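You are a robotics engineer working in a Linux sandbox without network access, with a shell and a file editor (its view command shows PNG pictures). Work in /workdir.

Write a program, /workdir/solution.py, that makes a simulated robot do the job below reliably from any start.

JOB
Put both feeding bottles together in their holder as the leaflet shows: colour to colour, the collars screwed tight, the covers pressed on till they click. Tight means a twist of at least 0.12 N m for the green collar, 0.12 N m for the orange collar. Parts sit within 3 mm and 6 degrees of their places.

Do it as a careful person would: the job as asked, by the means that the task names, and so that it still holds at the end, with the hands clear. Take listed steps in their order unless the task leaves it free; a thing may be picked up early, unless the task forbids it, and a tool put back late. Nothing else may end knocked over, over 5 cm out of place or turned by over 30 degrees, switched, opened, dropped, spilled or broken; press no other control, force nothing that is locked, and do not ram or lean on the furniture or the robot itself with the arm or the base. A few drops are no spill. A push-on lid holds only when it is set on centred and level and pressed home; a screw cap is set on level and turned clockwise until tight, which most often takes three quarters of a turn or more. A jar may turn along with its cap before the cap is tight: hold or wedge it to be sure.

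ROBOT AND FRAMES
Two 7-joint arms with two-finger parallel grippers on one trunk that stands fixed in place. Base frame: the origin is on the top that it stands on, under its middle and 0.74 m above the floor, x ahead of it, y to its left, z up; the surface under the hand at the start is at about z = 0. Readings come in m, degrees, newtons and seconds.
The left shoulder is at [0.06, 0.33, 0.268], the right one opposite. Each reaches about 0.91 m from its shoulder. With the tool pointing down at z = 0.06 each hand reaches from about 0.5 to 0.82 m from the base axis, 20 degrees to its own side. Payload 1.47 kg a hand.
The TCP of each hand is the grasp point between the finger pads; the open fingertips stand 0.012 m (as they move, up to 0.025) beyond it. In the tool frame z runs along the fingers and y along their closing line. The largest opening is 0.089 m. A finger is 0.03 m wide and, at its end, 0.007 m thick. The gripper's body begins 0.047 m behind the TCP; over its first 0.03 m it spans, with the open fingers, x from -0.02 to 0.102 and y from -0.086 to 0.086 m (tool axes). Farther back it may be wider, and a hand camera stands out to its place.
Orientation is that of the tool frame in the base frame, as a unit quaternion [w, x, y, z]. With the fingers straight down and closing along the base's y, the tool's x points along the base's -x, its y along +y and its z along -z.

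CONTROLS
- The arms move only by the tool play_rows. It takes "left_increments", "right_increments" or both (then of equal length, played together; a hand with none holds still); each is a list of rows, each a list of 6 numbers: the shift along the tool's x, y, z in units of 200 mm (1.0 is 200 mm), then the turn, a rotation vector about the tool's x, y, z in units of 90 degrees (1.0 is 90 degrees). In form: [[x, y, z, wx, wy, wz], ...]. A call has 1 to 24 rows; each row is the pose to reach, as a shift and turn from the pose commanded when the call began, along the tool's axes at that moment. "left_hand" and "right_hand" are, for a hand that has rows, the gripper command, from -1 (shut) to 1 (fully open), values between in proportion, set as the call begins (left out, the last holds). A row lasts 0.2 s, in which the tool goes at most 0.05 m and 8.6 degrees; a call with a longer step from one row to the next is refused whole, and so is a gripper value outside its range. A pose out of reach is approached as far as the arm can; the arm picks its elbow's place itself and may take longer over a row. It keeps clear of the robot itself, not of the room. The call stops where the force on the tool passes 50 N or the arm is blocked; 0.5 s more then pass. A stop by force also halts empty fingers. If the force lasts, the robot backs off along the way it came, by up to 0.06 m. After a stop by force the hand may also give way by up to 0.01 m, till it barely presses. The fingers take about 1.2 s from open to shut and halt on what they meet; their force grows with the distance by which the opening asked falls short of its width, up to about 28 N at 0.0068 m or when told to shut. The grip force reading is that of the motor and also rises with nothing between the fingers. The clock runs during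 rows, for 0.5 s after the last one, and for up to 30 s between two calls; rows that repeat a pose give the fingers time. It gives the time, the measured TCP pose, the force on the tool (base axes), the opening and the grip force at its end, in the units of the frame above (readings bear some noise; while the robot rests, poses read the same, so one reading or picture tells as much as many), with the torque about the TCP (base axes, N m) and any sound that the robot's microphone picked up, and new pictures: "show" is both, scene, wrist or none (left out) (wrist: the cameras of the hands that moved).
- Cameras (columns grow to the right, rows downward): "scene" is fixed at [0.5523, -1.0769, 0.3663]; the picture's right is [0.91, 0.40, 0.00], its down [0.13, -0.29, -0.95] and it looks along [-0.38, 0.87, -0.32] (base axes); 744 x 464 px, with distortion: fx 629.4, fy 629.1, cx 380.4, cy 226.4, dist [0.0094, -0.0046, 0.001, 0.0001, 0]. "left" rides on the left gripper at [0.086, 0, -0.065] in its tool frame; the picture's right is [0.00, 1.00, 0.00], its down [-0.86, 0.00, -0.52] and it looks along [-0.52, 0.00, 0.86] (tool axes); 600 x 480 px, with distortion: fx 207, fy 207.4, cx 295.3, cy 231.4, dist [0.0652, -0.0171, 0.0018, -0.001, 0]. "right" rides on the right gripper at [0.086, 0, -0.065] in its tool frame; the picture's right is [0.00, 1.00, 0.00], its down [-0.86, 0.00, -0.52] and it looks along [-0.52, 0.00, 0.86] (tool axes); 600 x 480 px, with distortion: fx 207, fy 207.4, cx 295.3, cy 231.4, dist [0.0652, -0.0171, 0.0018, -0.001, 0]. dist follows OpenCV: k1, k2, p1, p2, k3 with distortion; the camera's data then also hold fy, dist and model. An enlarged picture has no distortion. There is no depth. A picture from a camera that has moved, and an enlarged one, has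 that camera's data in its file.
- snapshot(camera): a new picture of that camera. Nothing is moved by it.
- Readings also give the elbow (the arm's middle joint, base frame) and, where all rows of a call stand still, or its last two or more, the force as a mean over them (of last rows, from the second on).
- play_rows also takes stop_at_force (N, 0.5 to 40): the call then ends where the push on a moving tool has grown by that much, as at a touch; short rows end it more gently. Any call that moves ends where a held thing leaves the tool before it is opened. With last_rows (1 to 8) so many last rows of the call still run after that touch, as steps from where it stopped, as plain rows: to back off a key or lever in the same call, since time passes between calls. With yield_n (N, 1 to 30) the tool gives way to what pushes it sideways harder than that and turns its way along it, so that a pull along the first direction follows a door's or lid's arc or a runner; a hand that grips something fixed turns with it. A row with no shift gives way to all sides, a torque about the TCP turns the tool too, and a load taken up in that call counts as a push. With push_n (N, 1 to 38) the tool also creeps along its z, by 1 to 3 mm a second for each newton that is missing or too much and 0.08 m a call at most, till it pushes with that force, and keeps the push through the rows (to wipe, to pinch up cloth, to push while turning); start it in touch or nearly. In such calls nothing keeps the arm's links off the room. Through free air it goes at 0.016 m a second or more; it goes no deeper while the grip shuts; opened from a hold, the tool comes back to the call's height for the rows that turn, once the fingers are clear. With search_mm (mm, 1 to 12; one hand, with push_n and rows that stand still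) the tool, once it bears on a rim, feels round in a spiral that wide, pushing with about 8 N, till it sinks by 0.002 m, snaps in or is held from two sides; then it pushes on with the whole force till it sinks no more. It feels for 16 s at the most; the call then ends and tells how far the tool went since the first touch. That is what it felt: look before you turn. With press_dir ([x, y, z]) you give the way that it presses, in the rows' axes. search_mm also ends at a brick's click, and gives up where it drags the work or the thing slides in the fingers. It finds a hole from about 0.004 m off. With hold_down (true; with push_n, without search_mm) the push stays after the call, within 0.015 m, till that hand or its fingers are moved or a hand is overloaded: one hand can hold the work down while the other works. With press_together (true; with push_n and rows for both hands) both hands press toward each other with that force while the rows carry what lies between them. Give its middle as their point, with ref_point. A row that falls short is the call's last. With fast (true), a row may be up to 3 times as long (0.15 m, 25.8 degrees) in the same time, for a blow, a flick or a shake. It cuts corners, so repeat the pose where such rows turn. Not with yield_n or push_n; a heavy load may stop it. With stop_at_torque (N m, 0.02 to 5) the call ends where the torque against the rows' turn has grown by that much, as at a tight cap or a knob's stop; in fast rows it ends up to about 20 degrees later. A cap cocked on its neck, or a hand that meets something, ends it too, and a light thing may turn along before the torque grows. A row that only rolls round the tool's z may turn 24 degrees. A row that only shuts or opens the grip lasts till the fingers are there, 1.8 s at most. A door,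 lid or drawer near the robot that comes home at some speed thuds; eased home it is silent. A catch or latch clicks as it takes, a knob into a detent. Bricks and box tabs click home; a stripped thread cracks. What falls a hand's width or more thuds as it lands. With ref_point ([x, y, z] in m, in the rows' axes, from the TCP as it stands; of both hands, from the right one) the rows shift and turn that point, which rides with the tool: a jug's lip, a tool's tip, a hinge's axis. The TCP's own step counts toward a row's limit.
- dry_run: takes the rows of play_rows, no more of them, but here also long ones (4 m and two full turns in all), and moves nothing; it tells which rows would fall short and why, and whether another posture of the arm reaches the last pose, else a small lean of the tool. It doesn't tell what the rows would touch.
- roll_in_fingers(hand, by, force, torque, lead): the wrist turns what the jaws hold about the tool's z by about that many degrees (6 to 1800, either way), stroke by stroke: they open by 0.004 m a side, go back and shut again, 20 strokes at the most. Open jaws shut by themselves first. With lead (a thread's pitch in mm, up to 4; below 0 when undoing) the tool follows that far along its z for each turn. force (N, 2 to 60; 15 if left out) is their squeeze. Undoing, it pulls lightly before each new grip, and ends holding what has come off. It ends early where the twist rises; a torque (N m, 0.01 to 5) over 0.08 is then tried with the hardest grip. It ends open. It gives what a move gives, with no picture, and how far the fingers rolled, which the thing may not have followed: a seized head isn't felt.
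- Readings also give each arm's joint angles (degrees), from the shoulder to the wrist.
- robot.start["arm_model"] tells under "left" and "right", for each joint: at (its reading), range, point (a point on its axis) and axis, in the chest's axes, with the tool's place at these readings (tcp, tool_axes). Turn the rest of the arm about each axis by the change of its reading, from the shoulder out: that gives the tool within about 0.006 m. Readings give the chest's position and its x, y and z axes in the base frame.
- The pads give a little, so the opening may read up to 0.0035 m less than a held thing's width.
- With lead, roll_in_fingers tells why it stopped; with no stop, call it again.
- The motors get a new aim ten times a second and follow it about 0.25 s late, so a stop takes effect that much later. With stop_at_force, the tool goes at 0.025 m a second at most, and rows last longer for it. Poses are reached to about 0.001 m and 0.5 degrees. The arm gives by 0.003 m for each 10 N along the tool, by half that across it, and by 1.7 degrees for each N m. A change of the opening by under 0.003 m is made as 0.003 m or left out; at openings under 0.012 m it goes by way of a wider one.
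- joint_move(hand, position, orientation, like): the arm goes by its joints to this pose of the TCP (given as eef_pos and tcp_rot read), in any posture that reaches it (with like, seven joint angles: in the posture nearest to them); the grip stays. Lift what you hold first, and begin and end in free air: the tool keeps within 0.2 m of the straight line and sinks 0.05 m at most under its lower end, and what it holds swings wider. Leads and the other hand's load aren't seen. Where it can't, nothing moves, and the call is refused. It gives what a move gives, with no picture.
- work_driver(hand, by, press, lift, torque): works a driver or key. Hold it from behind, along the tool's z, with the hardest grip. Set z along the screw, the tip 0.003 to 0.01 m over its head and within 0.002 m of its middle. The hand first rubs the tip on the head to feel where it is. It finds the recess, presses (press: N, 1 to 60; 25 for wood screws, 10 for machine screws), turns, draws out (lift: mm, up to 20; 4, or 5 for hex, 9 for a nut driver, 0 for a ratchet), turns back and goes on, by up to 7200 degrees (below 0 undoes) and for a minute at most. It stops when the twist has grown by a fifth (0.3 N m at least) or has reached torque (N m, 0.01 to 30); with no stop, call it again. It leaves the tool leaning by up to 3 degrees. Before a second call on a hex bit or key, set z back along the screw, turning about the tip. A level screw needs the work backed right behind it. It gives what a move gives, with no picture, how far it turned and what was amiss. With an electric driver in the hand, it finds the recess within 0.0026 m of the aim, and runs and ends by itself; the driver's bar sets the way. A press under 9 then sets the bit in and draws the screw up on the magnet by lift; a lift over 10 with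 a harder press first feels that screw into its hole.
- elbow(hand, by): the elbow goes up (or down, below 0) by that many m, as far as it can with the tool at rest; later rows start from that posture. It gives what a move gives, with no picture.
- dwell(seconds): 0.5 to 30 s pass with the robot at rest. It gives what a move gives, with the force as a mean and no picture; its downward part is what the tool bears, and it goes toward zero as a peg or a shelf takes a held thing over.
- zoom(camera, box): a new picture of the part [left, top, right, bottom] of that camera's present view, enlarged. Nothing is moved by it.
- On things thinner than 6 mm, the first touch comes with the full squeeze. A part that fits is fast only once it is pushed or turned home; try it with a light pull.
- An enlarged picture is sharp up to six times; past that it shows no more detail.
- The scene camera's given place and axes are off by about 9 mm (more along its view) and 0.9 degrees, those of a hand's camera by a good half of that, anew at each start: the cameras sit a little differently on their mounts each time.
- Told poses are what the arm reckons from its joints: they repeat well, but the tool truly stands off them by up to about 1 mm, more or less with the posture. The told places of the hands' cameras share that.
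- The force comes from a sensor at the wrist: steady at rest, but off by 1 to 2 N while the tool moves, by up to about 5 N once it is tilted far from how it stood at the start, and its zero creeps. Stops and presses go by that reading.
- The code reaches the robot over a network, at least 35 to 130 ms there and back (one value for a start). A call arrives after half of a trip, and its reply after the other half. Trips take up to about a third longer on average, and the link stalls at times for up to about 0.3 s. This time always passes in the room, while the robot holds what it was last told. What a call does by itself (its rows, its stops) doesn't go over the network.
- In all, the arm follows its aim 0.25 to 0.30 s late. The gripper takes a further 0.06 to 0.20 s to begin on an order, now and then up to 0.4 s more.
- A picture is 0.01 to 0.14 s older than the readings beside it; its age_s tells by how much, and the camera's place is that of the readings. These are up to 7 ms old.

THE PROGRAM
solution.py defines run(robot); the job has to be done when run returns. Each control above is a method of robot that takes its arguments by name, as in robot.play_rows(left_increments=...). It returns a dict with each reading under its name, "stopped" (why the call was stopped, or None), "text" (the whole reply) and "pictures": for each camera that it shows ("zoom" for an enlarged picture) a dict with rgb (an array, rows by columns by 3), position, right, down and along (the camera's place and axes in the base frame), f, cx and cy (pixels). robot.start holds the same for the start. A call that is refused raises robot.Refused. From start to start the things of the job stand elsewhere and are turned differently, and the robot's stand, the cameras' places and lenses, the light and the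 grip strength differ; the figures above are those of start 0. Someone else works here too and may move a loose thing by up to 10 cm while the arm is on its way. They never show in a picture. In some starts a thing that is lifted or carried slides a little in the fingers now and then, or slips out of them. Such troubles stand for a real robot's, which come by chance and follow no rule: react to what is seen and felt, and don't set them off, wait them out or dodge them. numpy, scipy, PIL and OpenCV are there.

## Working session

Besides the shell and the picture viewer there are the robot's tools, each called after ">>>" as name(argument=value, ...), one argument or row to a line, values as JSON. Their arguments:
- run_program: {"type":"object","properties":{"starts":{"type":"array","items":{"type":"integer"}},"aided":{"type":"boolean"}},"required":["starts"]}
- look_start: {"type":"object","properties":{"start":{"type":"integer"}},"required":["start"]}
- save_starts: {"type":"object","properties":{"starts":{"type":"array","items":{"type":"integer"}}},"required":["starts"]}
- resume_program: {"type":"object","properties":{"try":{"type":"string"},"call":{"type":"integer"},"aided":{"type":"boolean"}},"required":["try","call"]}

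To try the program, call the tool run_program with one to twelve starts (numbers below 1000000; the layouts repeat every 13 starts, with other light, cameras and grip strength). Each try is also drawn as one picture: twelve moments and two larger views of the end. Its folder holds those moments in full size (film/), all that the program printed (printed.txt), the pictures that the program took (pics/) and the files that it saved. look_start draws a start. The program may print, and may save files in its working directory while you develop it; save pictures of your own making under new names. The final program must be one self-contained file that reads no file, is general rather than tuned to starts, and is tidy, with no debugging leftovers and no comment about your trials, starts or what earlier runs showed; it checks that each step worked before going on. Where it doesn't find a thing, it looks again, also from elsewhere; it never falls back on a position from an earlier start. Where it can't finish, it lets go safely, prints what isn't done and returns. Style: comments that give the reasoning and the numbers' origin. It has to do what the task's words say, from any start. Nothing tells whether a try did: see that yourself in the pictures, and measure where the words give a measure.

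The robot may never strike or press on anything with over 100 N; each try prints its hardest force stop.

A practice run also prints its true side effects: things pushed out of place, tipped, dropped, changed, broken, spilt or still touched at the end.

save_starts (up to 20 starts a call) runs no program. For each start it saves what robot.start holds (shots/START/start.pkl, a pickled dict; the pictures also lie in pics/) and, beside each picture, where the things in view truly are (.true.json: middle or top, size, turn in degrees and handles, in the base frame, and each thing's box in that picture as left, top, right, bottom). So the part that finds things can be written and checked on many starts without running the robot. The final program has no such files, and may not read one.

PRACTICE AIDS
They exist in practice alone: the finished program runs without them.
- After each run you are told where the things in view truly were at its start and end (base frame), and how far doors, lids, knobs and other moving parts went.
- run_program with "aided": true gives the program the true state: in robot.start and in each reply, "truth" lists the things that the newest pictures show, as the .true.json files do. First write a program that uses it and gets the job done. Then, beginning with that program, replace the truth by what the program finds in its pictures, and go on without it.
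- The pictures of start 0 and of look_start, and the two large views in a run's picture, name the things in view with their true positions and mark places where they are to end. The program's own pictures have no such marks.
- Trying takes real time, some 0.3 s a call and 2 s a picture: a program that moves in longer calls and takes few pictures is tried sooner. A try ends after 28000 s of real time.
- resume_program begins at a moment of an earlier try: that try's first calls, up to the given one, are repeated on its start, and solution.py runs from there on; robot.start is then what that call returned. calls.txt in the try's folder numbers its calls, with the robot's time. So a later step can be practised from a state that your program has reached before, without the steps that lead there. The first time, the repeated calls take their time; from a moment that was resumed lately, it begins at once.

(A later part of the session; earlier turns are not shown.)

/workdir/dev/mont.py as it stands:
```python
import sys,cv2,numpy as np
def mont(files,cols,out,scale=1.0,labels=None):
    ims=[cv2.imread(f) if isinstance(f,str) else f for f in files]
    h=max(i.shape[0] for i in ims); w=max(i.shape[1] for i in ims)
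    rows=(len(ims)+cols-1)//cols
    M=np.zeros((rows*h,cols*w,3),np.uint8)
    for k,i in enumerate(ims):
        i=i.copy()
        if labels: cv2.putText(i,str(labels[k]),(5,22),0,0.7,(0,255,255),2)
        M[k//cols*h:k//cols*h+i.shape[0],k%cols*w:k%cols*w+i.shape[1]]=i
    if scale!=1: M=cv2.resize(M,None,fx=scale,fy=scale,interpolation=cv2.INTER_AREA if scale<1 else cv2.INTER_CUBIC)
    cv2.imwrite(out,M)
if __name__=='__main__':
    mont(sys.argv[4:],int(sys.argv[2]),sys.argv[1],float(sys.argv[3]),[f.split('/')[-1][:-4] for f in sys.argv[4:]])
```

View /workdir/out/m1.png

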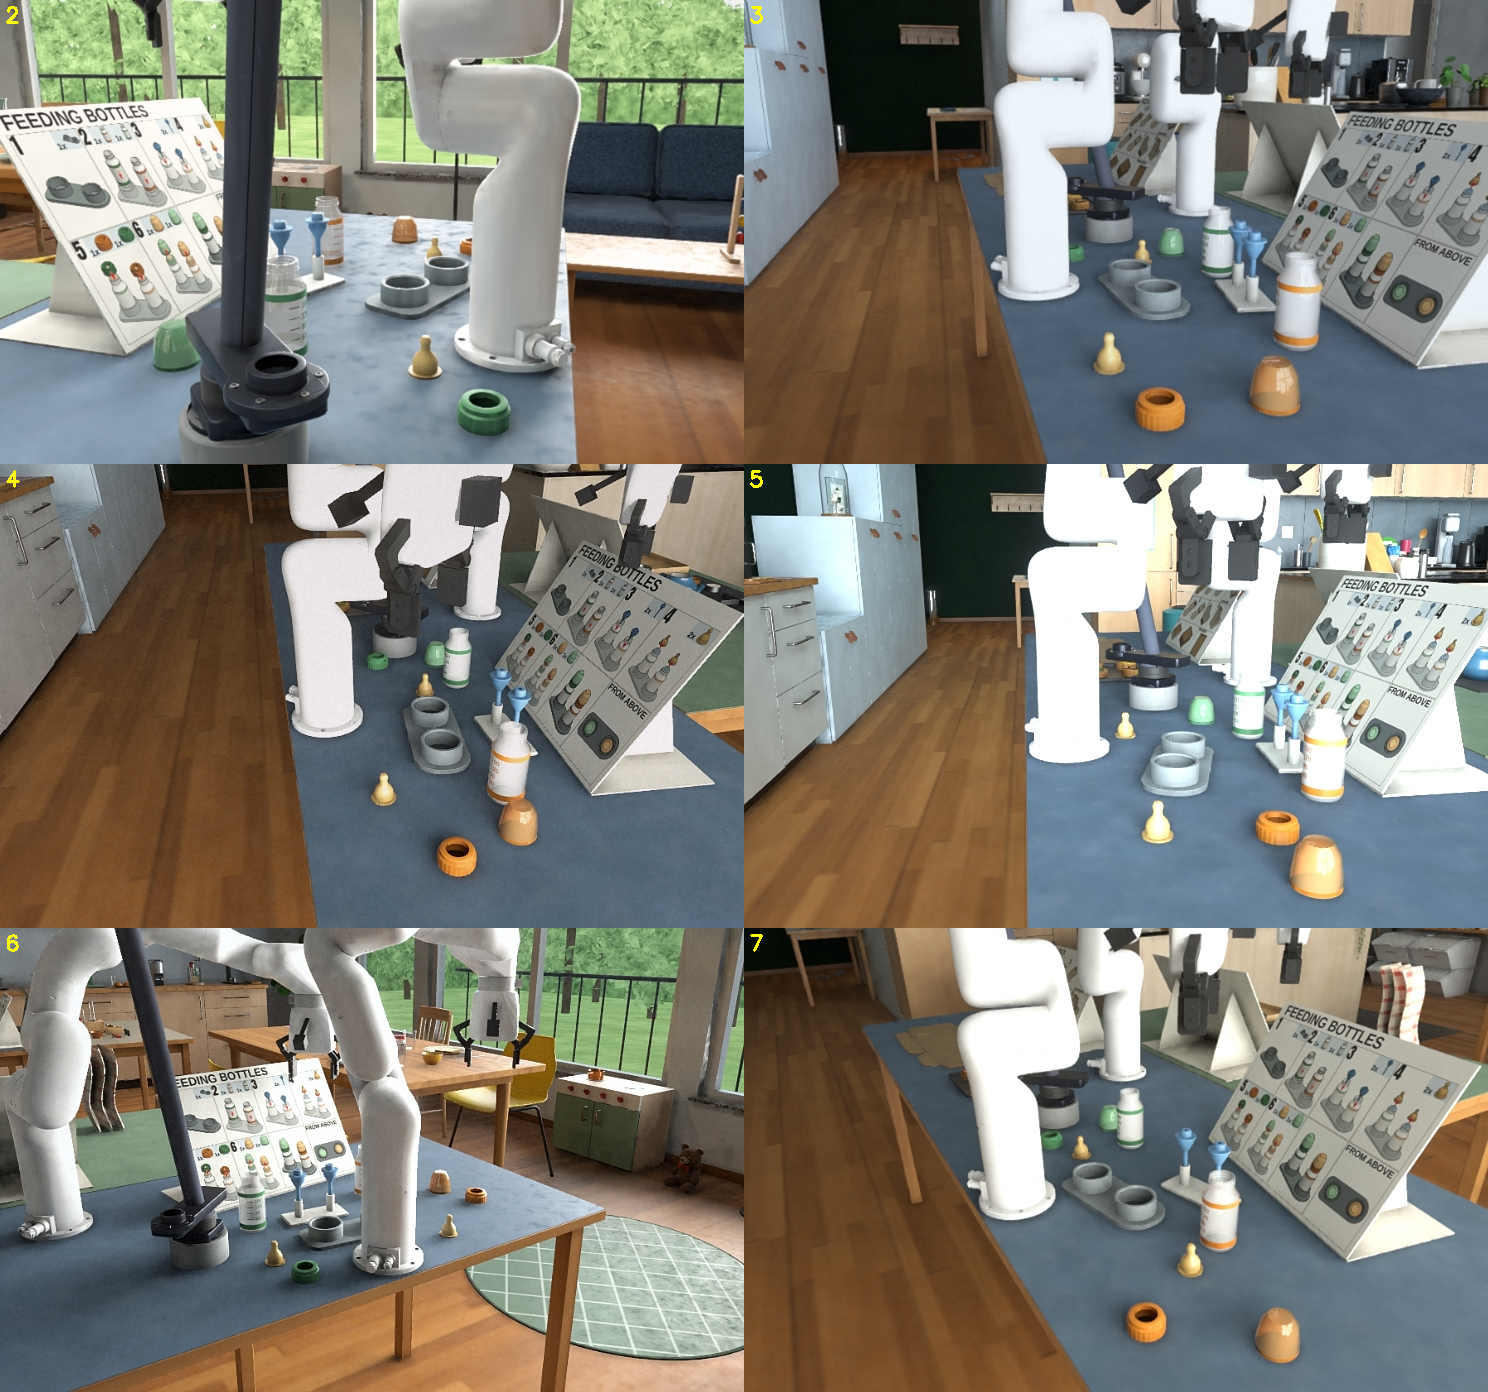

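View /workdir/out/m2.png

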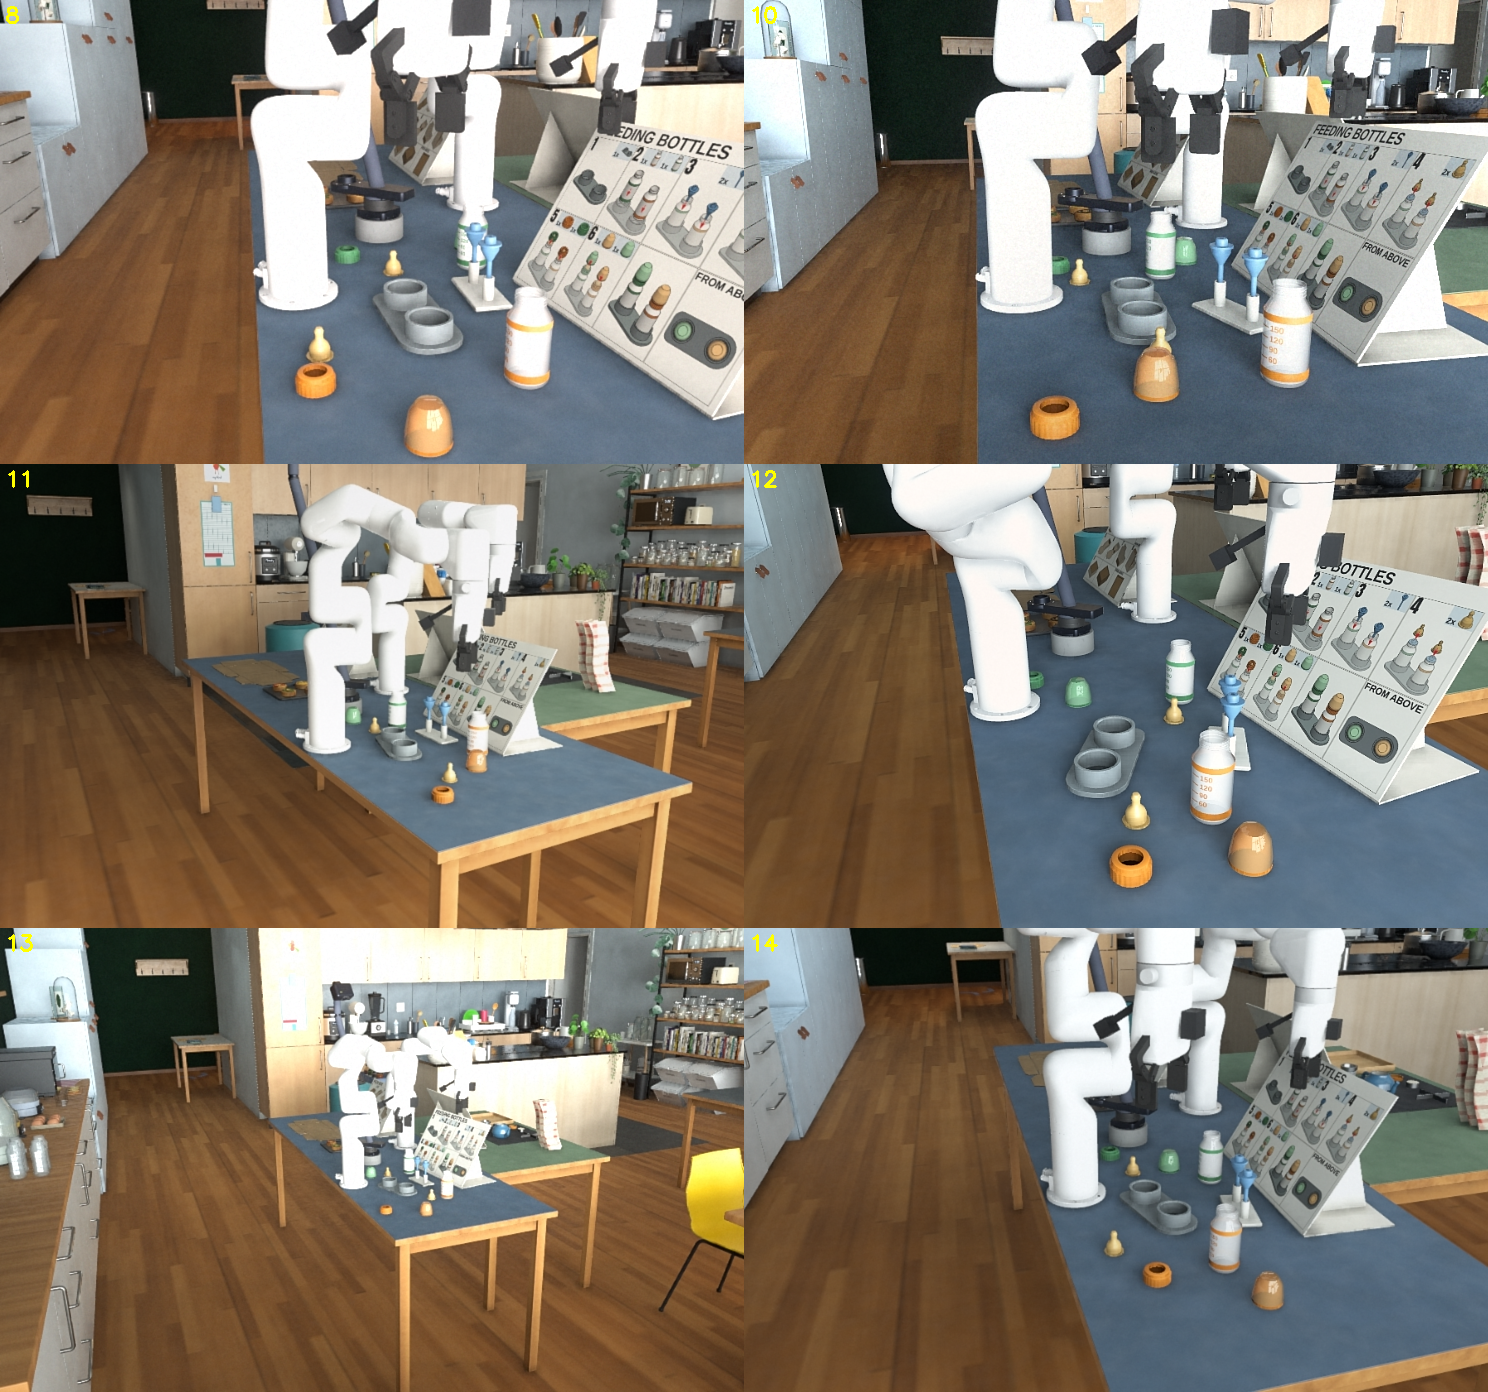

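```bash
cd /workdir; cat > solution.py <<'E'
import numpy as np, json
def run(robot):
    print([m for m in dir(robot) if not m.startswith('_')])
    print(json.dumps(robot.start.get('truth')))
    for box in ([520,100,744,380],[540,110,680,210],[640,120,744,240],[520,190,650,300],[590,220,744,370],[340,245,460,330],[460,200,590,360],[340,325,460,440],[480,340,580,430]):
        r=robot.zoom(camera='scene',box=box)
        print(r['text'],{k:(v if k!='rgb' else v.shape) for k,v in r['pictures']['zoom'].items()})
    r=robot.snapshot(camera='right')
    print(r)
E
```

```text
(no output)
```

>>> run_program(
  starts=[3],
  aided=true,
)

```text
start 3: the program ran to its end; ended at 1 s after 10 calls; force stops 0; side effects: none; picture: runs/003_start3/film.png
truly, at the start (base frame, m): bottle holder middle [0.221, -0.289, 0.017], turned -42.0 degrees; green feeding bottle middle [0.283, -0.13, 0.056], turned -53.0 degrees; vent tube middle [0.338, -0.194, 0.059], turned -56.0 degrees; teat middle [0.141, -0.13, 0.021], turned -14.0 degrees; orange feeding bottle middle [0.463, -0.355, 0.056], turned -83.0 degrees; vent tube middle [0.377, -0.252, 0.059], turned -56.0 degrees; teat middle [0.292, -0.52, 0.021], turned -25.0 degrees; green collar middle [0.016, -0.169, 0.011], turned 26.0 degrees; green teat cover middle [0.163, -0.049, 0.023], turned 46.0 degrees; orange collar middle [0.387, -0.59, 0.011], turned 32.0 degrees; orange teat cover middle [0.477, -0.511, 0.023], turned 69.0 degrees; feeding bottle leaflet middle [0.54, -0.14, 0.133], turned -51.0 degrees; drying stand middle [0.358, -0.223, 0.022], turned -56.0 degrees
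truly, at the end (base frame, m): bottle holder middle [0.221, -0.289, 0.017], turned -42.0 degrees; green feeding bottle middle [0.283, -0.13, 0.056], turned -53.0 degrees; vent tube middle [0.338, -0.194, 0.059], turned -56.0 degrees; teat middle [0.141, -0.13, 0.021], turned -14.0 degrees; orange feeding bottle middle [0.463, -0.355, 0.056], turned -83.0 degrees; vent tube middle [0.377, -0.252, 0.059], turned -56.0 degrees; teat middle [0.292, -0.52, 0.021], turned -25.0 degrees; green collar middle [0.016, -0.169, 0.011], turned 26.0 degrees; green teat cover middle [0.163, -0.049, 0.023], turned 46.0 degrees; orange collar middle [0.387, -0.59, 0.011], turned 32.0 degrees; orange teat cover middle [0.477, -0.511, 0.023], turned 69.0 degrees; feeding bottle leaflet middle [0.54, -0.14, 0.133], turned -51.0 degrees; drying stand middle [0.358, -0.223, 0.022], turned -56.0 degrees
ize': [0.035, 0.035, 0.101], 'yaw': -56.0, 'tilt': 0, 'foot_top_z': [0.008, 0.109]}, {'name': 'teat', 'centre': [0.292, -0.52, 0.021], 'size': [0.035, 0.035, 0.042], 'yaw': -25.0, 'tilt': 0, 'foot_top_z': [0.0, 0.042]}, {'name': 'green collar', 'centre': [0.016, -0.169, 0.011], 'size': [0.047, 0.047, 0.022], 'yaw': 26.0, 'tilt': 0, 'foot_top_z': [0.0, 0.022]}, {'name': 'green teat cover', 'centre': [0.163, -0.049, 0.023], 'size': [0.05, 0.05, 0.046], 'yaw': 46.0, 'tilt': 0, 'foot_top_z': [0.0, 0.047]}, {'name': 'orange collar', 'centre': [0.387, -0.59, 0.011], 'size': [0.047, 0.047, 0.022], 'yaw': 32.0, 'tilt': 0, 'foot_top_z': [0.0, 0.022]}, {'name': 'orange teat cover', 'centre': [0.477, -0.511, 0.023], 'size': [0.05, 0.05, 0.046], 'yaw': 69.0, 'tilt': 0, 'foot_top_z': [0.0, 0.047]}, {'name': 'feeding bottle leaflet', 'centre': [0.54, -0.14, 0.133], 'size': [0.42, 0.193, 0.265], 'yaw': -51.0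, 'tilt': 0, 'foot_top_z': [0.0, 0.265]}, {'name': 'drying stand', 'centre': [0.358, -0.223, 0.022], 'size': [0.13, 0.06, 0.044], 'yaw': -56.0, 'tilt': 0, 'foot_top_z': [0.0, 0.044]}], 'pictures': {'right': {'position': array([ 0.3154, -0.4997,  0.3794]), 'right': array([ 2.0e-04,  1.0e+00, -1.9e-03]), 'down': array([8.565e-01, 8.000e-04, 5.163e-01]), 'along': array([ 0.5163, -0.0018, -0.8565]), 'f': 207.0, 'cx': 295.3, 'cy': 231.4, 'fy': 207.4, 'dist': array([ 0.0652, -0.0171,  0.0018, -0.001 ,  0.    ]), 'model': 'radial', 'age_s': 0.103, 'rgb': array([[[131,  85,  52],
        [131,  86,  51],
        [133,  86,  52],
        ...,
        [ 96, 113, 132],
        [ 92, 108, 127],
        [ 93, 109, 129]],

       [[130,  82,  50],
        [132,  85,  53],
        [134,  87,  52],
        ...,
        [ 92, 110, 127],
        [ 92, 109, 127],
        [ 92, 108, 128]],

       [[131,  84,  50],
        [131,  84,  50],
        [134,  85,  52],
        ...,
        [ 91, 108, 126],
        [ 93, 111, 129],
        [ 92, 108, 128]],

       ...,

       [[183, 205, 125],
        [182, 203, 126],
        [181, 202, 126],
        ...,
        [ 31,  32,  32],
        [ 35,  34,  33],
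        [ 42,  41,  41]],

       [[182, 206, 127],
        [183, 205, 128],
        [183, 204, 128],
        ...,
        [ 34,  35,  34],
        [ 35,  37,  35],
        [ 39,  39,  39]],

       [[185, 209, 128],
        [188, 210, 133],
        [188, 210, 132],
        ...,
        [ 37,  36,  33],
        [ 38,  39,  37],
        [ 39,  39,  37]]], shape=(480, 600, 3), dtype=uint8)}}}
```

```bash
cd /workdir; ls runs/003_start3 runs/003_start3/pics; head -c 600 runs/003_start3/printed.txt; echo; sed -n 3,4p runs/003_start3/printed.txt | cut -c1-1500; cat runs/003_start3/calls.txt; python3 dev/mont.py out/m1.png 3 0.8 runs/003_start3/pics/*zoom*.png
```

```text
runs/003_start3:
calls.txt
film
film.png
pics
printed.txt
solution.py

runs/003_start3/pics:
000_left.json
000_left.png
000_right.json
000_right.png
000_scene.json
000_scene.png
001_zoom.json
001_zoom.png
002_zoom.json
002_zoom.png
003_zoom.json
003_zoom.png
004_zoom.json
004_zoom.png
005_zoom.json
005_zoom.png
006_zoom.json
006_zoom.png
007_zoom.json
007_zoom.png
008_zoom.json
008_zoom.png
009_zoom.json
009_zoom.png
010_right.json
010_right.png
['Refused', 'start']
[{"name": "bottle holder", "centre": [0.221, -0.289, 0.017], "size": [0.2, 0.09, 0.034], "yaw": -42.0, "tilt": 0, "foot_top_z": [0.0, 0.034]}, {"name": "green feeding bottle", "centre": [0.283, -0.13, 0.056], "size": [0.052, 0.052, 0.112], "yaw": -53.0, "tilt": 0, "foot_top_z": [0.0, 0.112]}, {"name": "vent tube", "centre": [0.338, -0.194, 0.059], "size": [0.035, 0.035, 0.101], "yaw": -56.0, "tilt": 0, "foot_top_z": [0.008, 0.109]}, {"name": "teat", "centre": [0.141, -0.13, 0.021], "size": [0.035, 0.035, 0.042], "yaw": -14.0, "tilt": 0, "foot_top_z": [0.0, 0.042]}, {"name"
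1.65 times; it has an f, cx and cy of its own {'position': array([ 0.5979, -1.066 ,  0.3103]), 'right': array([0.8852, 0.4653, 0.    ]), 'down': array([ 0.1107, -0.2106, -0.9713]), 'along': array([-0.4519,  0.8598, -0.2379]), 'f': 1007.7, 'cx': 110.5, 'cy': 208.6, 'age_s': 0.11, 'rgb': (462, 744, 3)}
4.62 times; it has an f, cx and cy of its own {'position': array([ 0.5979, -1.066 ,  0.3103]), 'right': array([0.8852, 0.4653, 0.    ]), 'down': array([ 0.1107, -0.2106, -0.9713]), 'along': array([-0.4519,  0.8598, -0.2379]), 'f': 2819.7, 'cx': -686.5, 'cy': 537.7, 'age_s': 0.11, 'rgb': (462, 744, 3)}
1 0.1 s zoom
2 0.2 s zoom
3 0.2 s zoom
4 0.3 s zoom
5 0.4 s zoom
6 0.5 s zoom
7 0.6 s zoom
8 0.7 s zoom
9 0.8 s zoom
10 0.8 s snapshot
```

View /workdir/out/m1.png

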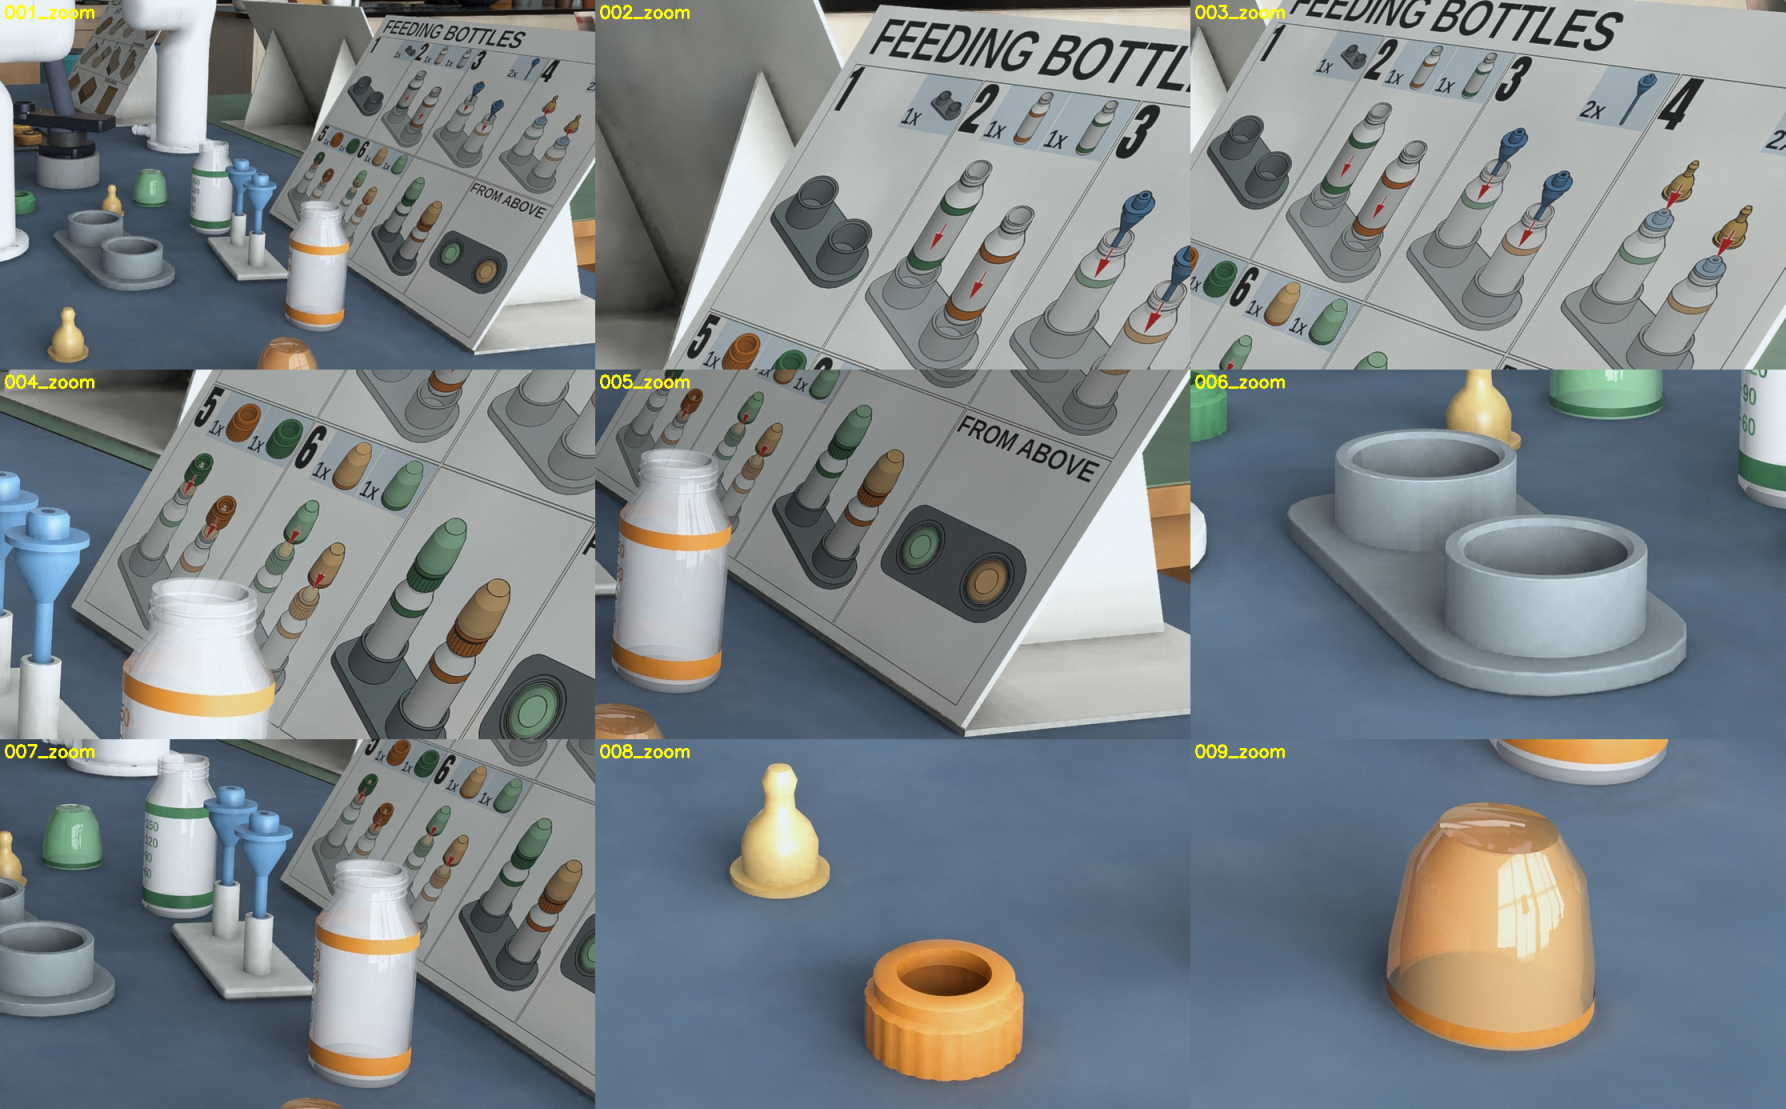

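```bash
cd /workdir
cat > dev/lib0.py <<'E'
import numpy as np, json, cv2, pickle, math
from scipy.spatial.transform import Rotation as Rot
np.set_printoptions(precision=4,suppress=True,linewidth=200)
def quat_R(q): return Rot.from_quat([q[1],q[2],q[3],q[0]]).as_matrix()
def R_quat(R):
    q=Rot.from_matrix(R).as_quat(); return [float(q[3]),float(q[0]),float(q[1]),float(q[2])]
def down(yaw):
    "tool down, tool x (camera side) toward azimuth yaw"
    a=np.radians(yaw); x=np.array([np.cos(a),np.sin(a),0]); z=np.array([0,0,-1.]); return np.c_[x,np.cross(z,x),z]
def lean(R,az,ang):
    "lean so that the hand's body goes toward azimuth az"
    a=np.radians(az); ax=np.array([-np.sin(a),np.cos(a),0]); return Rot.from_rotvec(ax*np.radians(ang)).as_matrix()@R
class B:
    def __init__(s,robot):
        s.r=robot; s.last=robot.start; s.truth=robot.start.get('truth'); s.log=[]
    def call(s,name,**k):
        r=getattr(s.r,name)(**k)
        if 'left_eef_pos' in r: s.last=r
        if r.get('truth'): s.truth=r['truth']
        return r
    def pose(s,h): return np.array(s.last[h+'_eef_pos']),quat_R(s.last[h+'_tcp_rot'])
    def row(s,h,p,R):
        p0,R0=s.pose(h)
        return [float(v) for v in np.r_[R0.T@(p-p0)/0.2,Rot.from_matrix(R0.T@R).as_rotvec()/(np.pi/2)]]
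    def path(s,h,way,step=0.04,turn=8):
        p0,R0=s.pose(h); out=[]
        for p,R in way:
            p=np.array(p,float); R=R0 if R is None else R
            w=Rot.from_matrix(R0.T@R).as_rotvec()
            n=max(1,int(np.ceil(max(np.linalg.norm(p-p0)/step,np.degrees(np.linalg.norm(w))/turn))))
            for i in range(1,n+1): out.append((p0+(p-p0)*i/n,R0@Rot.from_rotvec(w*i/n).as_matrix()))
            p0,R0=p,R
        return out
    def go(s,h,way,step=0.04,turn=8,grip=None,hold=0,**k):
        P=s.path(h,way,step,turn); P+= [P[-1]]*hold
        while P:
            c,P=P[:24],P[24:]
            kk={h+'_increments':[s.row(h,*x) for x in c]}
            if grip is not None: kk[h+'_hand']=grip
            r=s.call('play_rows',**kk,**k)
            if r['stopped']: break
        return r
    def grip(s,h,g,n=1): return s.call('play_rows',**{h+'_increments':[[0]*6]*n,h+'_hand':g})
    def dry(s,h,way): return s.r.dry_run(**{h+'_increments':[s.row(h,np.array(p),R) for p,R in way]})
    def rep(s,h,tag='',r=None):
        r=r or s.last
        p,R=s.pose(h)
        print(f"{tag}: t={r['clock']} p={p} yaw={np.degrees(np.arctan2(R[1,0],R[0,0])):.1f} tilt={np.degrees(np.arccos(min(1,-R[2,2]))):.1f} F={r[h+'_ft_force']} T={r[h+'_wrist_torque']} w={r[h+'_width']} g={r[h+'_grip_force']} q={r[h+'_joint angles']} stop={r['stopped']}",[l for l in r['text'].split('\n') if not l.startswith(('left_','right_','clock','chest'))])
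    def things(s,name): return [t for t in s.truth if t['name']==name]
E
cat > dev/e1.py <<'E'
def run(robot):
    b=B(robot)
    pts=[(0.058,-0.212,0.02),(-0.048,-0.206,0.015),(0.012,-0.091,0.015),(0.053,-0.09,0.03),(0.141,-0.13,0.02),(0.113,-0.015,0.03)]
    for h in ('right','left'):
        for p in pts:
            for yaw in (180,90,0,-90):
                R=down(yaw); p=np.array(p)
                way=[([0.25,-0.12,0.2],R),([p[0],p[1],0.2],R),([p[0],p[1],0.1],R),(p,R)]
                try:
                    r=b.dry(h,way); print(h,p,yaw,r['text'].replace('\n',' | '),[k for k in r if k not in('text','stopped','pictures')])
                except robot.Refused as e: print(h,p,yaw,'REF',e)
    r=b.go('right',[([0.35,-0.3,0.3],down(-90))]); b.rep('right')
    r=b.go('right',[([0.3,-0.15,0.25],down(-40))],show='both'); b.rep('right')
    r=b.go('right',[([0.25,-0.1,0.3],lean(down(-20),-20,35))],show='both'); b.rep('right')
    print('end')
E
cat dev/lib0.py dev/e1.py > solution.py
```

```text
(no output)
```

>>> run_program(
  starts=[2],
)

```text
start 2: the program ran to its end; ended at 12 s after 51 calls; force stops 0; side effects: none; picture: runs/004_start2/film.png
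truly, at the start (base frame, m): bottle holder middle [0.258, -0.348, 0.017], turned -66.0 degrees; green feeding bottle middle [0.164, -0.096, 0.056], turned -63.0 degrees; vent tube middle [0.35, -0.165, 0.059], turned -71.0 degrees; teat middle [0.058, -0.212, 0.021], turned -17.0 degrees; orange feeding bottle middle [0.451, -0.284, 0.056], turned -60.0 degrees; vent tube middle [0.372, -0.231, 0.059], turned -71.0 degrees; teat middle [0.388, -0.451, 0.021], turned -78.0 degrees; green collar middle [-0.048, -0.206, 0.011], turned 54.0 degrees; green teat cover middle [0.209, 0.01, 0.023], turned 16.0 degrees; orange collar middle [0.4, -0.542, 0.011], turned 17.0 degrees; orange teat cover middle [0.522, -0.476, 0.023], turned 74.0 degrees; feeding bottle leaflet middle [0.461, -0.027, 0.133], turned -46.0 degrees; drying stand middle [0.361, -0.198, 0.022], turned -71.0 degrees
truly, at the end (base frame, m): bottle holder middle [0.258, -0.348, 0.017], turned -66.0 degrees; green feeding bottle middle [0.164, -0.096, 0.056], turned -63.0 degrees; vent tube middle [0.35, -0.165, 0.059], turned -71.0 degrees; teat middle [0.058, -0.212, 0.021], turned -17.0 degrees; orange feeding bottle middle [0.451, -0.284, 0.056], turned -60.0 degrees; vent tube middle [0.372, -0.231, 0.059], turned -71.0 degrees; teat middle [0.388, -0.451, 0.021], turned -78.0 degrees; green collar middle [-0.048, -0.206, 0.011], turned 54.0 degrees; green teat cover middle [0.209, 0.01, 0.023], turned 16.0 degrees; orange collar middle [0.4, -0.542, 0.011], turned 17.0 degrees; orange teat cover middle [0.522, -0.476, 0.023], turned 74.0 degrees; feeding bottle leaflet middle [0.461, -0.027, 0.133], turned -46.0 degrees; drying stand middle [0.361, -0.198, 0.022], turned -71.0 degrees
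ow is in reach']
left [ 0.141 -0.13   0.02 ] 0 left hand would fall short: row 1, 2, 3, 4 (row 1: joint 7 at its end (1 is at the shoulder); short by 0.085 m and 76.0 degrees; another posture of the arm reaches the last pose) ['left hand would fall short']
left [ 0.141 -0.13   0.02 ] -90 left hand would fall short: row 2, 3 (row 2: the arm would meet the other arm; short by 0.035 m and 0.0 degrees; another posture of the arm reaches the last pose) ['left hand would fall short']
left [ 0.113 -0.015  0.03 ] 180 left hand would fall short: row 4 (row 4: the arm would meet the robot's body; short by 0.039 m and 0.0 degrees; no clear posture reaches the last pose from here; it does with the tool turned by [-11.0, 11.0, 0.0] degrees about the base axes) ['left hand would fall short']
left [ 0.113 -0.015  0.03 ] 90 left hand would fall short: row 4 (row 4: the arm would meet the robot's body; short by 0.006 m and 0.0 degrees; no clear posture reaches the last pose from here; it does with the tool turned by [0.0, 15.0, 0.0] degrees about the base axes) ['left hand would fall short']
left [ 0.113 -0.015  0.03 ] 0 left hand would fall short: row 1, 2, 3, 4 (row 1: joint 7 at its end (1 is at the shoulder); short by 0.085 m and 76.0 degrees; another posture of the arm reaches the last pose) ['left hand would fall short']
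left [ 0.113 -0.015  0.03 ] -90 left hand would fall short: row 4 (row 4: the arm would meet the robot's body; short by 0.006 m and 0.0 degrees; no clear posture reaches the last pose from here; it does with the tool turned by [-11.0, 11.0, 0.0] degrees about the base axes) ['left hand would fall short']
: t=7.9 p=[ 0.3495 -0.3001  0.2993] yaw=-90.1 tilt=0.2 F=[-0.3, 0.0, 0.4] T=[0.01, -0.05, -0.01] w=0.0887 g=0.2 q=[-25.1, -41.0, 22.5, 137.2, 14.5, 82.0, 80.2] stop=None ["right joints allow a turn about the tool's z of: [140.0, -360.0]"]
: t=10.0 p=[ 0.2997 -0.1502  0.251 ] yaw=-39.8 tilt=0.2 F=[0.5, 0.0, -0.1] T=[0.02, 0.03, 0.0] w=0.0887 g=0.1 q=[-3.4, -42.5, 32.0, 143.5, 21.6, 75.2, 55.5] stop=None ["right joints allow a turn about the tool's z of: [150.0, -330.0]"]
: t=11.5 p=[ 0.2713 -0.1209  0.2803] yaw=-28.8 tilt=20.5 F=[-0.4, 0.3, 0.1] T=[-0.05, -0.09, 0.04] w=0.0887 g=0.0 q=[0.1, -30.5, 24.6, 133.2, 26.7, 90.4, 45.2] stop=None ['right hand out of reach, approached as far as the arm can: row 4 (row 4: the arm would meet the other arm; short by 0.007 m and 3.0 degrees)', "right joints allow a turn about the tool's z of: [120.0, -250.0]"]
end
```

```bash
cd /workdir; head -48 runs/004_start2/printed.txt | sed -e 's/hand would fall short//g' -e 's/(1 is at the shoulder)//' -e 's/degrees//g' -e "s/\['.*//" -e 's/the arm would meet/meets/' -e 's/reaches the last pose//' -e 's/about the base axes//' -e 's/it does with the tool turned by/LEAN/' -e 's/ from here//' | cut -c1-190; python3 dev/mont.py out/m1.png 2 1 runs/004_start2/pics/0[45]*.png; ls runs/004_start2/pics runs/004_start2/film
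```

```text
right [ 0.058 -0.212  0.02 ] 180 right : row 2, 3, 4 (row 2: meets the robot's body; short by 0.109 m and 0.0 ; no clear posture ) 
right [ 0.058 -0.212  0.02 ] 90 right : row 1, 2, 3, 4 (row 1: joint 2, 7 at its end ; short by 0.143 m and 33.0 ; no clear posture ; LEAN [-11.0, -11.0, 0.0]  ) 
right [ 0.058 -0.212  0.02 ] 0 right : row 2, 3, 4 (row 2: meets the robot's body; short by 0.052 m and 0.0 ; no clear posture ) 
right [ 0.058 -0.212  0.02 ] -90 right : row 2, 3, 4 (row 2: meets the robot's body; short by 0.073 m and 0.0 ; no clear posture ; LEAN [-30.0, 0.0, 0.0]  ) 
right [-0.048 -0.206  0.015] 180 right : row 2, 3, 4 (row 2: meets the robot's body; short by 0.21 m and 0.0 ; another posture of the arm ) 
right [-0.048 -0.206  0.015] 90 right : row 1, 2, 3, 4 (row 1: joint 2, 7 at its end ; short by 0.143 m and 33.0 ; another posture of the arm ) 
right [-0.048 -0.206  0.015] 0 right : row 2, 3, 4 (row 2: meets the robot's body; short by 0.098 m and 0.0 ; no clear posture ; LEAN [11.0, -11.0, 0.0]  ) 
right [-0.048 -0.206  0.015] -90 right : row 2, 3, 4 (row 2: meets the robot's body; short by 0.155 m and 0.0 ; another posture of the arm ) 
right [ 0.012 -0.091  0.015] 180 right : row 2, 3, 4 (row 2: joint 2, 7 at its end ; short by 0.121 m and 0.0 ; no clear posture ) 
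right [ 0.012 -0.091  0.015] 90 right : row 1, 2, 3, 4 (row 1: joint 2, 7 at its end ; short by 0.143 m and 33.0 ; no clear posture ; LEAN [0.0, 30.0, 0.0]  ) 
right [ 0.012 -0.091  0.015] 0 right : row 4 (row 4: meets the robot's body; short by 0.081 m and 0.0 ; no clear posture ) 
right [ 0.012 -0.091  0.015] -90 every row is in reach 
right [ 0.053 -0.09   0.03 ] 180 right : row 2, 3, 4 (row 2: joint 2, 7 at its end ; short by 0.083 m and 0.0 ; another posture of the arm ) 
right [ 0.053 -0.09   0.03 ] 90 right : row 1, 2, 3, 4 (row 1: joint 2, 7 at its end ; short by 0.143 m and 33.0 ; another posture of the arm ) 
right [ 0.053 -0.09   0.03 ] 0 every row is in reach 
right [ 0.053 -0.09   0.03 ] -90 every row is in reach 
right [ 0.141 -0.13   0.02 ] 180 right : row 2, 3, 4 (row 2: meets the robot's body; short by 0.005 m and 0.0 ; another posture of the arm ) 
right [ 0.141 -0.13   0.02 ] 90 right : row 1, 2, 3, 4 (row 1: joint 2, 7 at its end ; short by 0.143 m and 33.0 ; another posture of the arm ) 
right [ 0.141 -0.13   0.02 ] 0 every row is in reach 
right [ 0.141 -0.13   0.02 ] -90 every row is in reach 
right [ 0.113 -0.015  0.03 ] 180 right : row 2, 3, 4 (row 2: meets the robot's body; short by 0.132 m and 0.0 ; no clear posture ; LEAN [-11.0, 11.0, 0.0]  ) 
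right [ 0.113 -0.015  0.03 ] 90 right : row 1, 2, 3, 4 (row 1: joint 2, 7 at its end ; short by 0.143 m and 33.0 ; no clear posture ; LEAN [0.0, 15.0, 0.0]  ) 
right [ 0.113 -0.015  0.03 ] 0 every row is in reach 
right [ 0.113 -0.015  0.03 ] -90 right : row 4 (row 4: meets the robot's body; short by 0.006 m and 0.0 ; no clear posture ; LEAN [-11.0, 11.0, 0.0]  ) 
left [ 0.058 -0.212  0.02 ] 180 left : row 2, 3, 4 (row 2: meets the other arm; short by 0.129 m and 0.0 ; no clear posture ) 
left [ 0.058 -0.212  0.02 ] 90 left : row 2, 3, 4 (row 2: meets the other arm; short by 0.114 m and 0.0 ; no clear posture ; LEAN [-11.0, -11.0, 0.0]  ) 
left [ 0.058 -0.212  0.02 ] 0 left : row 1, 2, 3, 4 (row 1: joint 7 at its end ; short by 0.085 m and 76.0 ; no clear posture ) 
left [ 0.058 -0.212  0.02 ] -90 left : row 2, 3, 4 (row 2: meets the other arm; short by 0.148 m and 0.0 ; no clear posture ; LEAN [-30.0, 0.0, 0.0]  ) 
left [-0.048 -0.206  0.015] 180 left : row 2, 3, 4 (row 2: meets the other arm; short by 0.216 m and 0.0 ; another posture of the arm ) 
left [-0.048 -0.206  0.015] 90 left : row 2, 3, 4 (row 2: meets the other arm; short by 0.181 m and 0.0 ; another posture of the arm ) 
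left [-0.048 -0.206  0.015] 0 left : row 1, 2, 3, 4 (row 1: joint 7 at its end ; short by 0.085 m and 76.0 ; another posture of the arm ) 
left [-0.048 -0.206  0.015] -90 left : row 2, 3, 4 (row 2: meets the other arm; short by 0.244 m and 0.0 ; another posture of the arm ) 
left [ 0.012 -0.091  0.015] 180 left : row 4 (row 4: meets the robot's body; short by 0.078 m and 0.0 ; no clear posture ) 
left [ 0.012 -0.091  0.015] 90 left : row 3, 4 (row 3: meets the robot's body; short by 0.008 m and 0.0 ; no clear posture ; LEAN [0.0, 30.0, 0.0]  ) 
left [ 0.012 -0.091  0.015] 0 left : row 1, 2, 3, 4 (row 1: joint 7 at its end ; short by 0.085 m and 76.0 ; no clear posture ) 
left [ 0.012 -0.091  0.015] -90 every row is in reach 
left [ 0.053 -0.09   0.03 ] 180 every row is in reach 
left [ 0.053 -0.09   0.03 ] 90 every row is in reach 
left [ 0.053 -0.09   0.03 ] 0 left : row 1, 2, 3, 4 (row 1: joint 7 at its end ; short by 0.085 m and 76.0 ; another posture of the arm ) 
left [ 0.053 -0.09   0.03 ] -90 every row is in reach 
left [ 0.141 -0.13   0.02 ] 180 every row is in reach 
left [ 0.141 -0.13   0.02 ] 90 every row is in reach 
left [ 0.141 -0.13   0.02 ] 0 left : row 1, 2, 3, 4 (row 1: joint 7 at its end ; short by 0.085 m and 76.0 ; another posture of the arm ) 
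left [ 0.141 -0.13   0.02 ] -90 left : row 2, 3 (row 2: meets the other arm; short by 0.035 m and 0.0 ; another posture of the arm ) 
left [ 0.113 -0.015  0.03 ] 180 left : row 4 (row 4: meets the robot's body; short by 0.039 m and 0.0 ; no clear posture ; LEAN [-11.0, 11.0, 0.0]  ) 
left [ 0.113 -0.015  0.03 ] 90 left : row 4 (row 4: meets the robot's body; short by 0.006 m and 0.0 ; no clear posture ; LEAN [0.0, 15.0, 0.0]  ) 
left [ 0.113 -0.015  0.03 ] 0 left : row 1, 2, 3, 4 (row 1: joint 7 at its end ; short by 0.085 m and 76.0 ; another posture of the arm ) 
left [ 0.113 -0.015  0.03 ] -90 left : row 4 (row 4: meets the robot's body; short by 0.006 m and 0.0 ; no clear posture ; LEAN [-11.0, 11.0, 0.0]  ) 
runs/004_start2/film:
00_0s.png
01_0s.png
02_8s.png
03_8s.png
04_8s.png
05_10s.png
06_10s.png
07_11s.png
08_11s.png
09_11s.png
10_12s.png
11_12s.png

runs/004_start2/pics:
000_left.json
000_left.png
000_right.json
000_right.png
000_scene.json
000_scene.png
051_right.json
051_right.png
051_scene.json
051_scene.png
052_right.json
052_right.png
052_scene.json
052_scene.png
```

View /workdir/runs/004_start2/film.png

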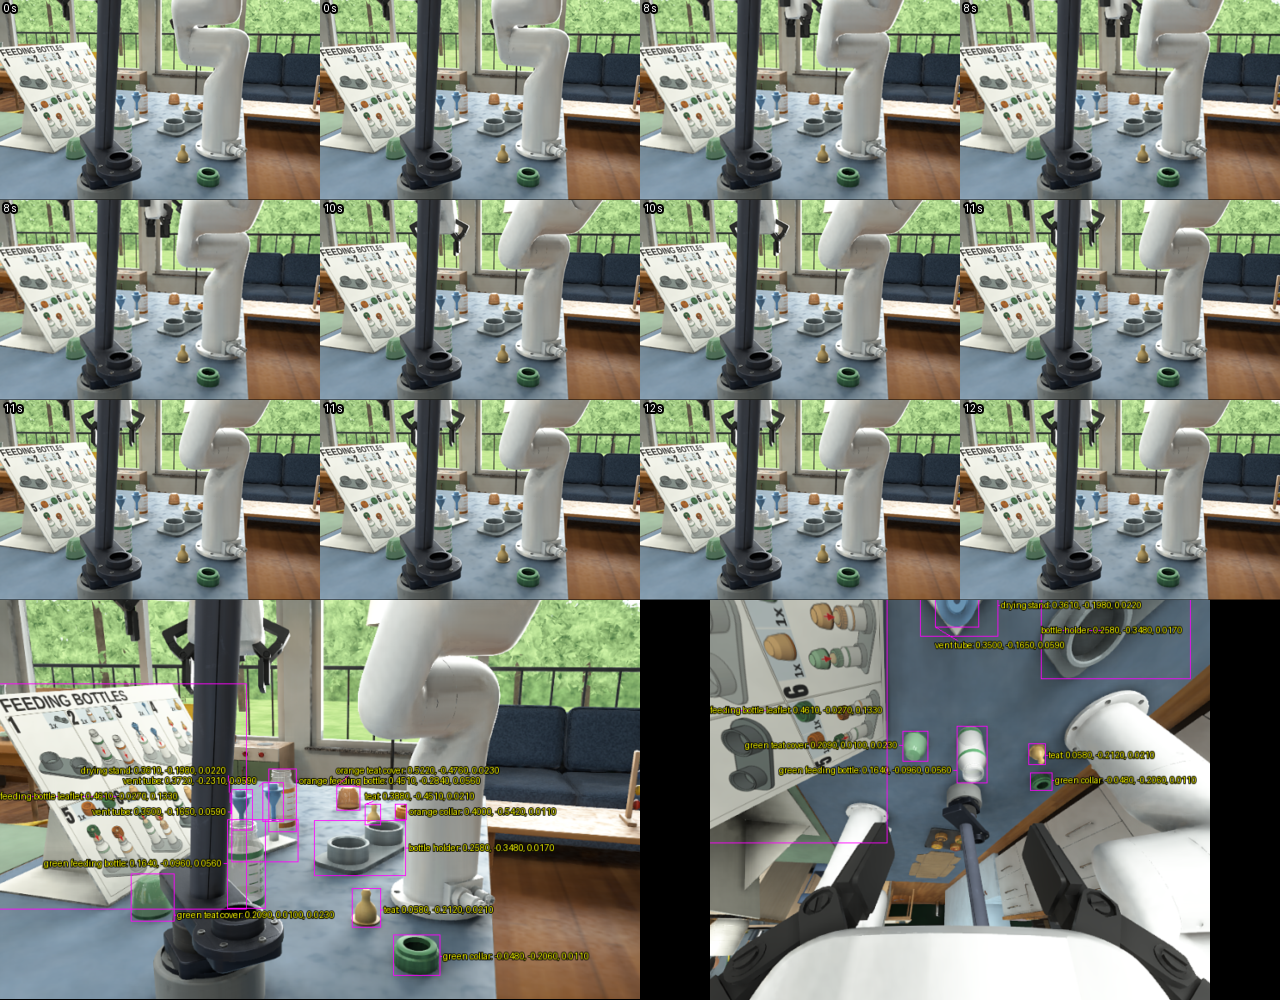

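```bash
cd /workdir; cat >> dev/lib0.py <<'E'
def project(c,P,dist=True):
    d=np.atleast_2d(P)-c['position']; z=d@c['along']; x=d@c['right']/z; y=d@c['down']/z
    if 'dist' in c and dist:
        k1,k2,p1,p2,k3=c['dist']; r2=x*x+y*y; f=1+k1*r2+k2*r2*r2+k3*r2**3
        x,y=x*f+2*p1*x*y+p2*(r2+2*x*x),y*f+p1*(r2+2*y*y)+2*p2*x*y
    return np.c_[c['f']*x+c['cx'],c.get('fy',c['f'])*y+c['cy']]
def zoom_at(b,cam,c,P,times=6):
    u,v=project(c,np.array(P))[0]; H,W=c['rgb'].shape[:2]; w,h=W/times/2,H/times/2
    u=np.clip(u,w,W-w); v=np.clip(v,h,H-h)
    r=b.call('zoom',camera=cam,box=[int(u-w),int(v-h),int(u+w),int(v+h)]); return r['pictures']['zoom']
E
cat > dev/e2.py <<'E'
def run(robot):
    b=B(robot); T=list(b.truth)
    c=robot.start['pictures']['scene']
    for t in T:
        if t['name'] in('vent tube','orange feeding bottle','orange collar','orange teat cover') or (t['name']=='teat' and t['centre'][1]<-0.4):
            p=list(t['centre'])
            if 'bottle' in t['name']:
                zoom_at(b,'scene',c,p,4); p[2]=0.095
            if 'vent' in t['name']: p[2]=0.075
            zoom_at(b,'scene',c,p)
    b.go('left',[([0.35,0.0,0.40],None),([0.35,0.3,0.40],None)]); b.rep('left')
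    H=[t for t in T if t['name']=='bottle holder'][0]
    a=np.radians(H['yaw']); u=np.array([np.cos(a),np.sin(a),0]); s=np.array(H['centre'])+0.05*u
    R=down(-90)
    r=b.go('right',[(s+[0,0.07,0.14],R)],show='wrist'); b.rep('right')
    c=r['pictures']['right']; zoom_at(b,'right',c,s,4);  zoom_at(b,'right',c,s-0.05*u,2)
    zoom_at(b,'right',c,b.pose('right')[0],2)
    for n in ('orange feeding bottle','vent tube','orange collar'):
        t=[t for t in T if t['name']==n][-1]; p=np.array(t['centre']); p[2]=t['foot_top_z'][1]
        r=b.go('right',[(b.pose('right')[0]*[1,1,0]+[0,0,0.2],R),(p*[1,1,0]+[0,0.04,0.2],R),(p+[0,0.04,0.05],R)],show='wrist'); b.rep('right')
        zoom_at(b,'right',r['pictures']['right'],p,5)
    print('end')
E
cat dev/lib0.py dev/e2.py > solution.py
```

```text
(no output)
```

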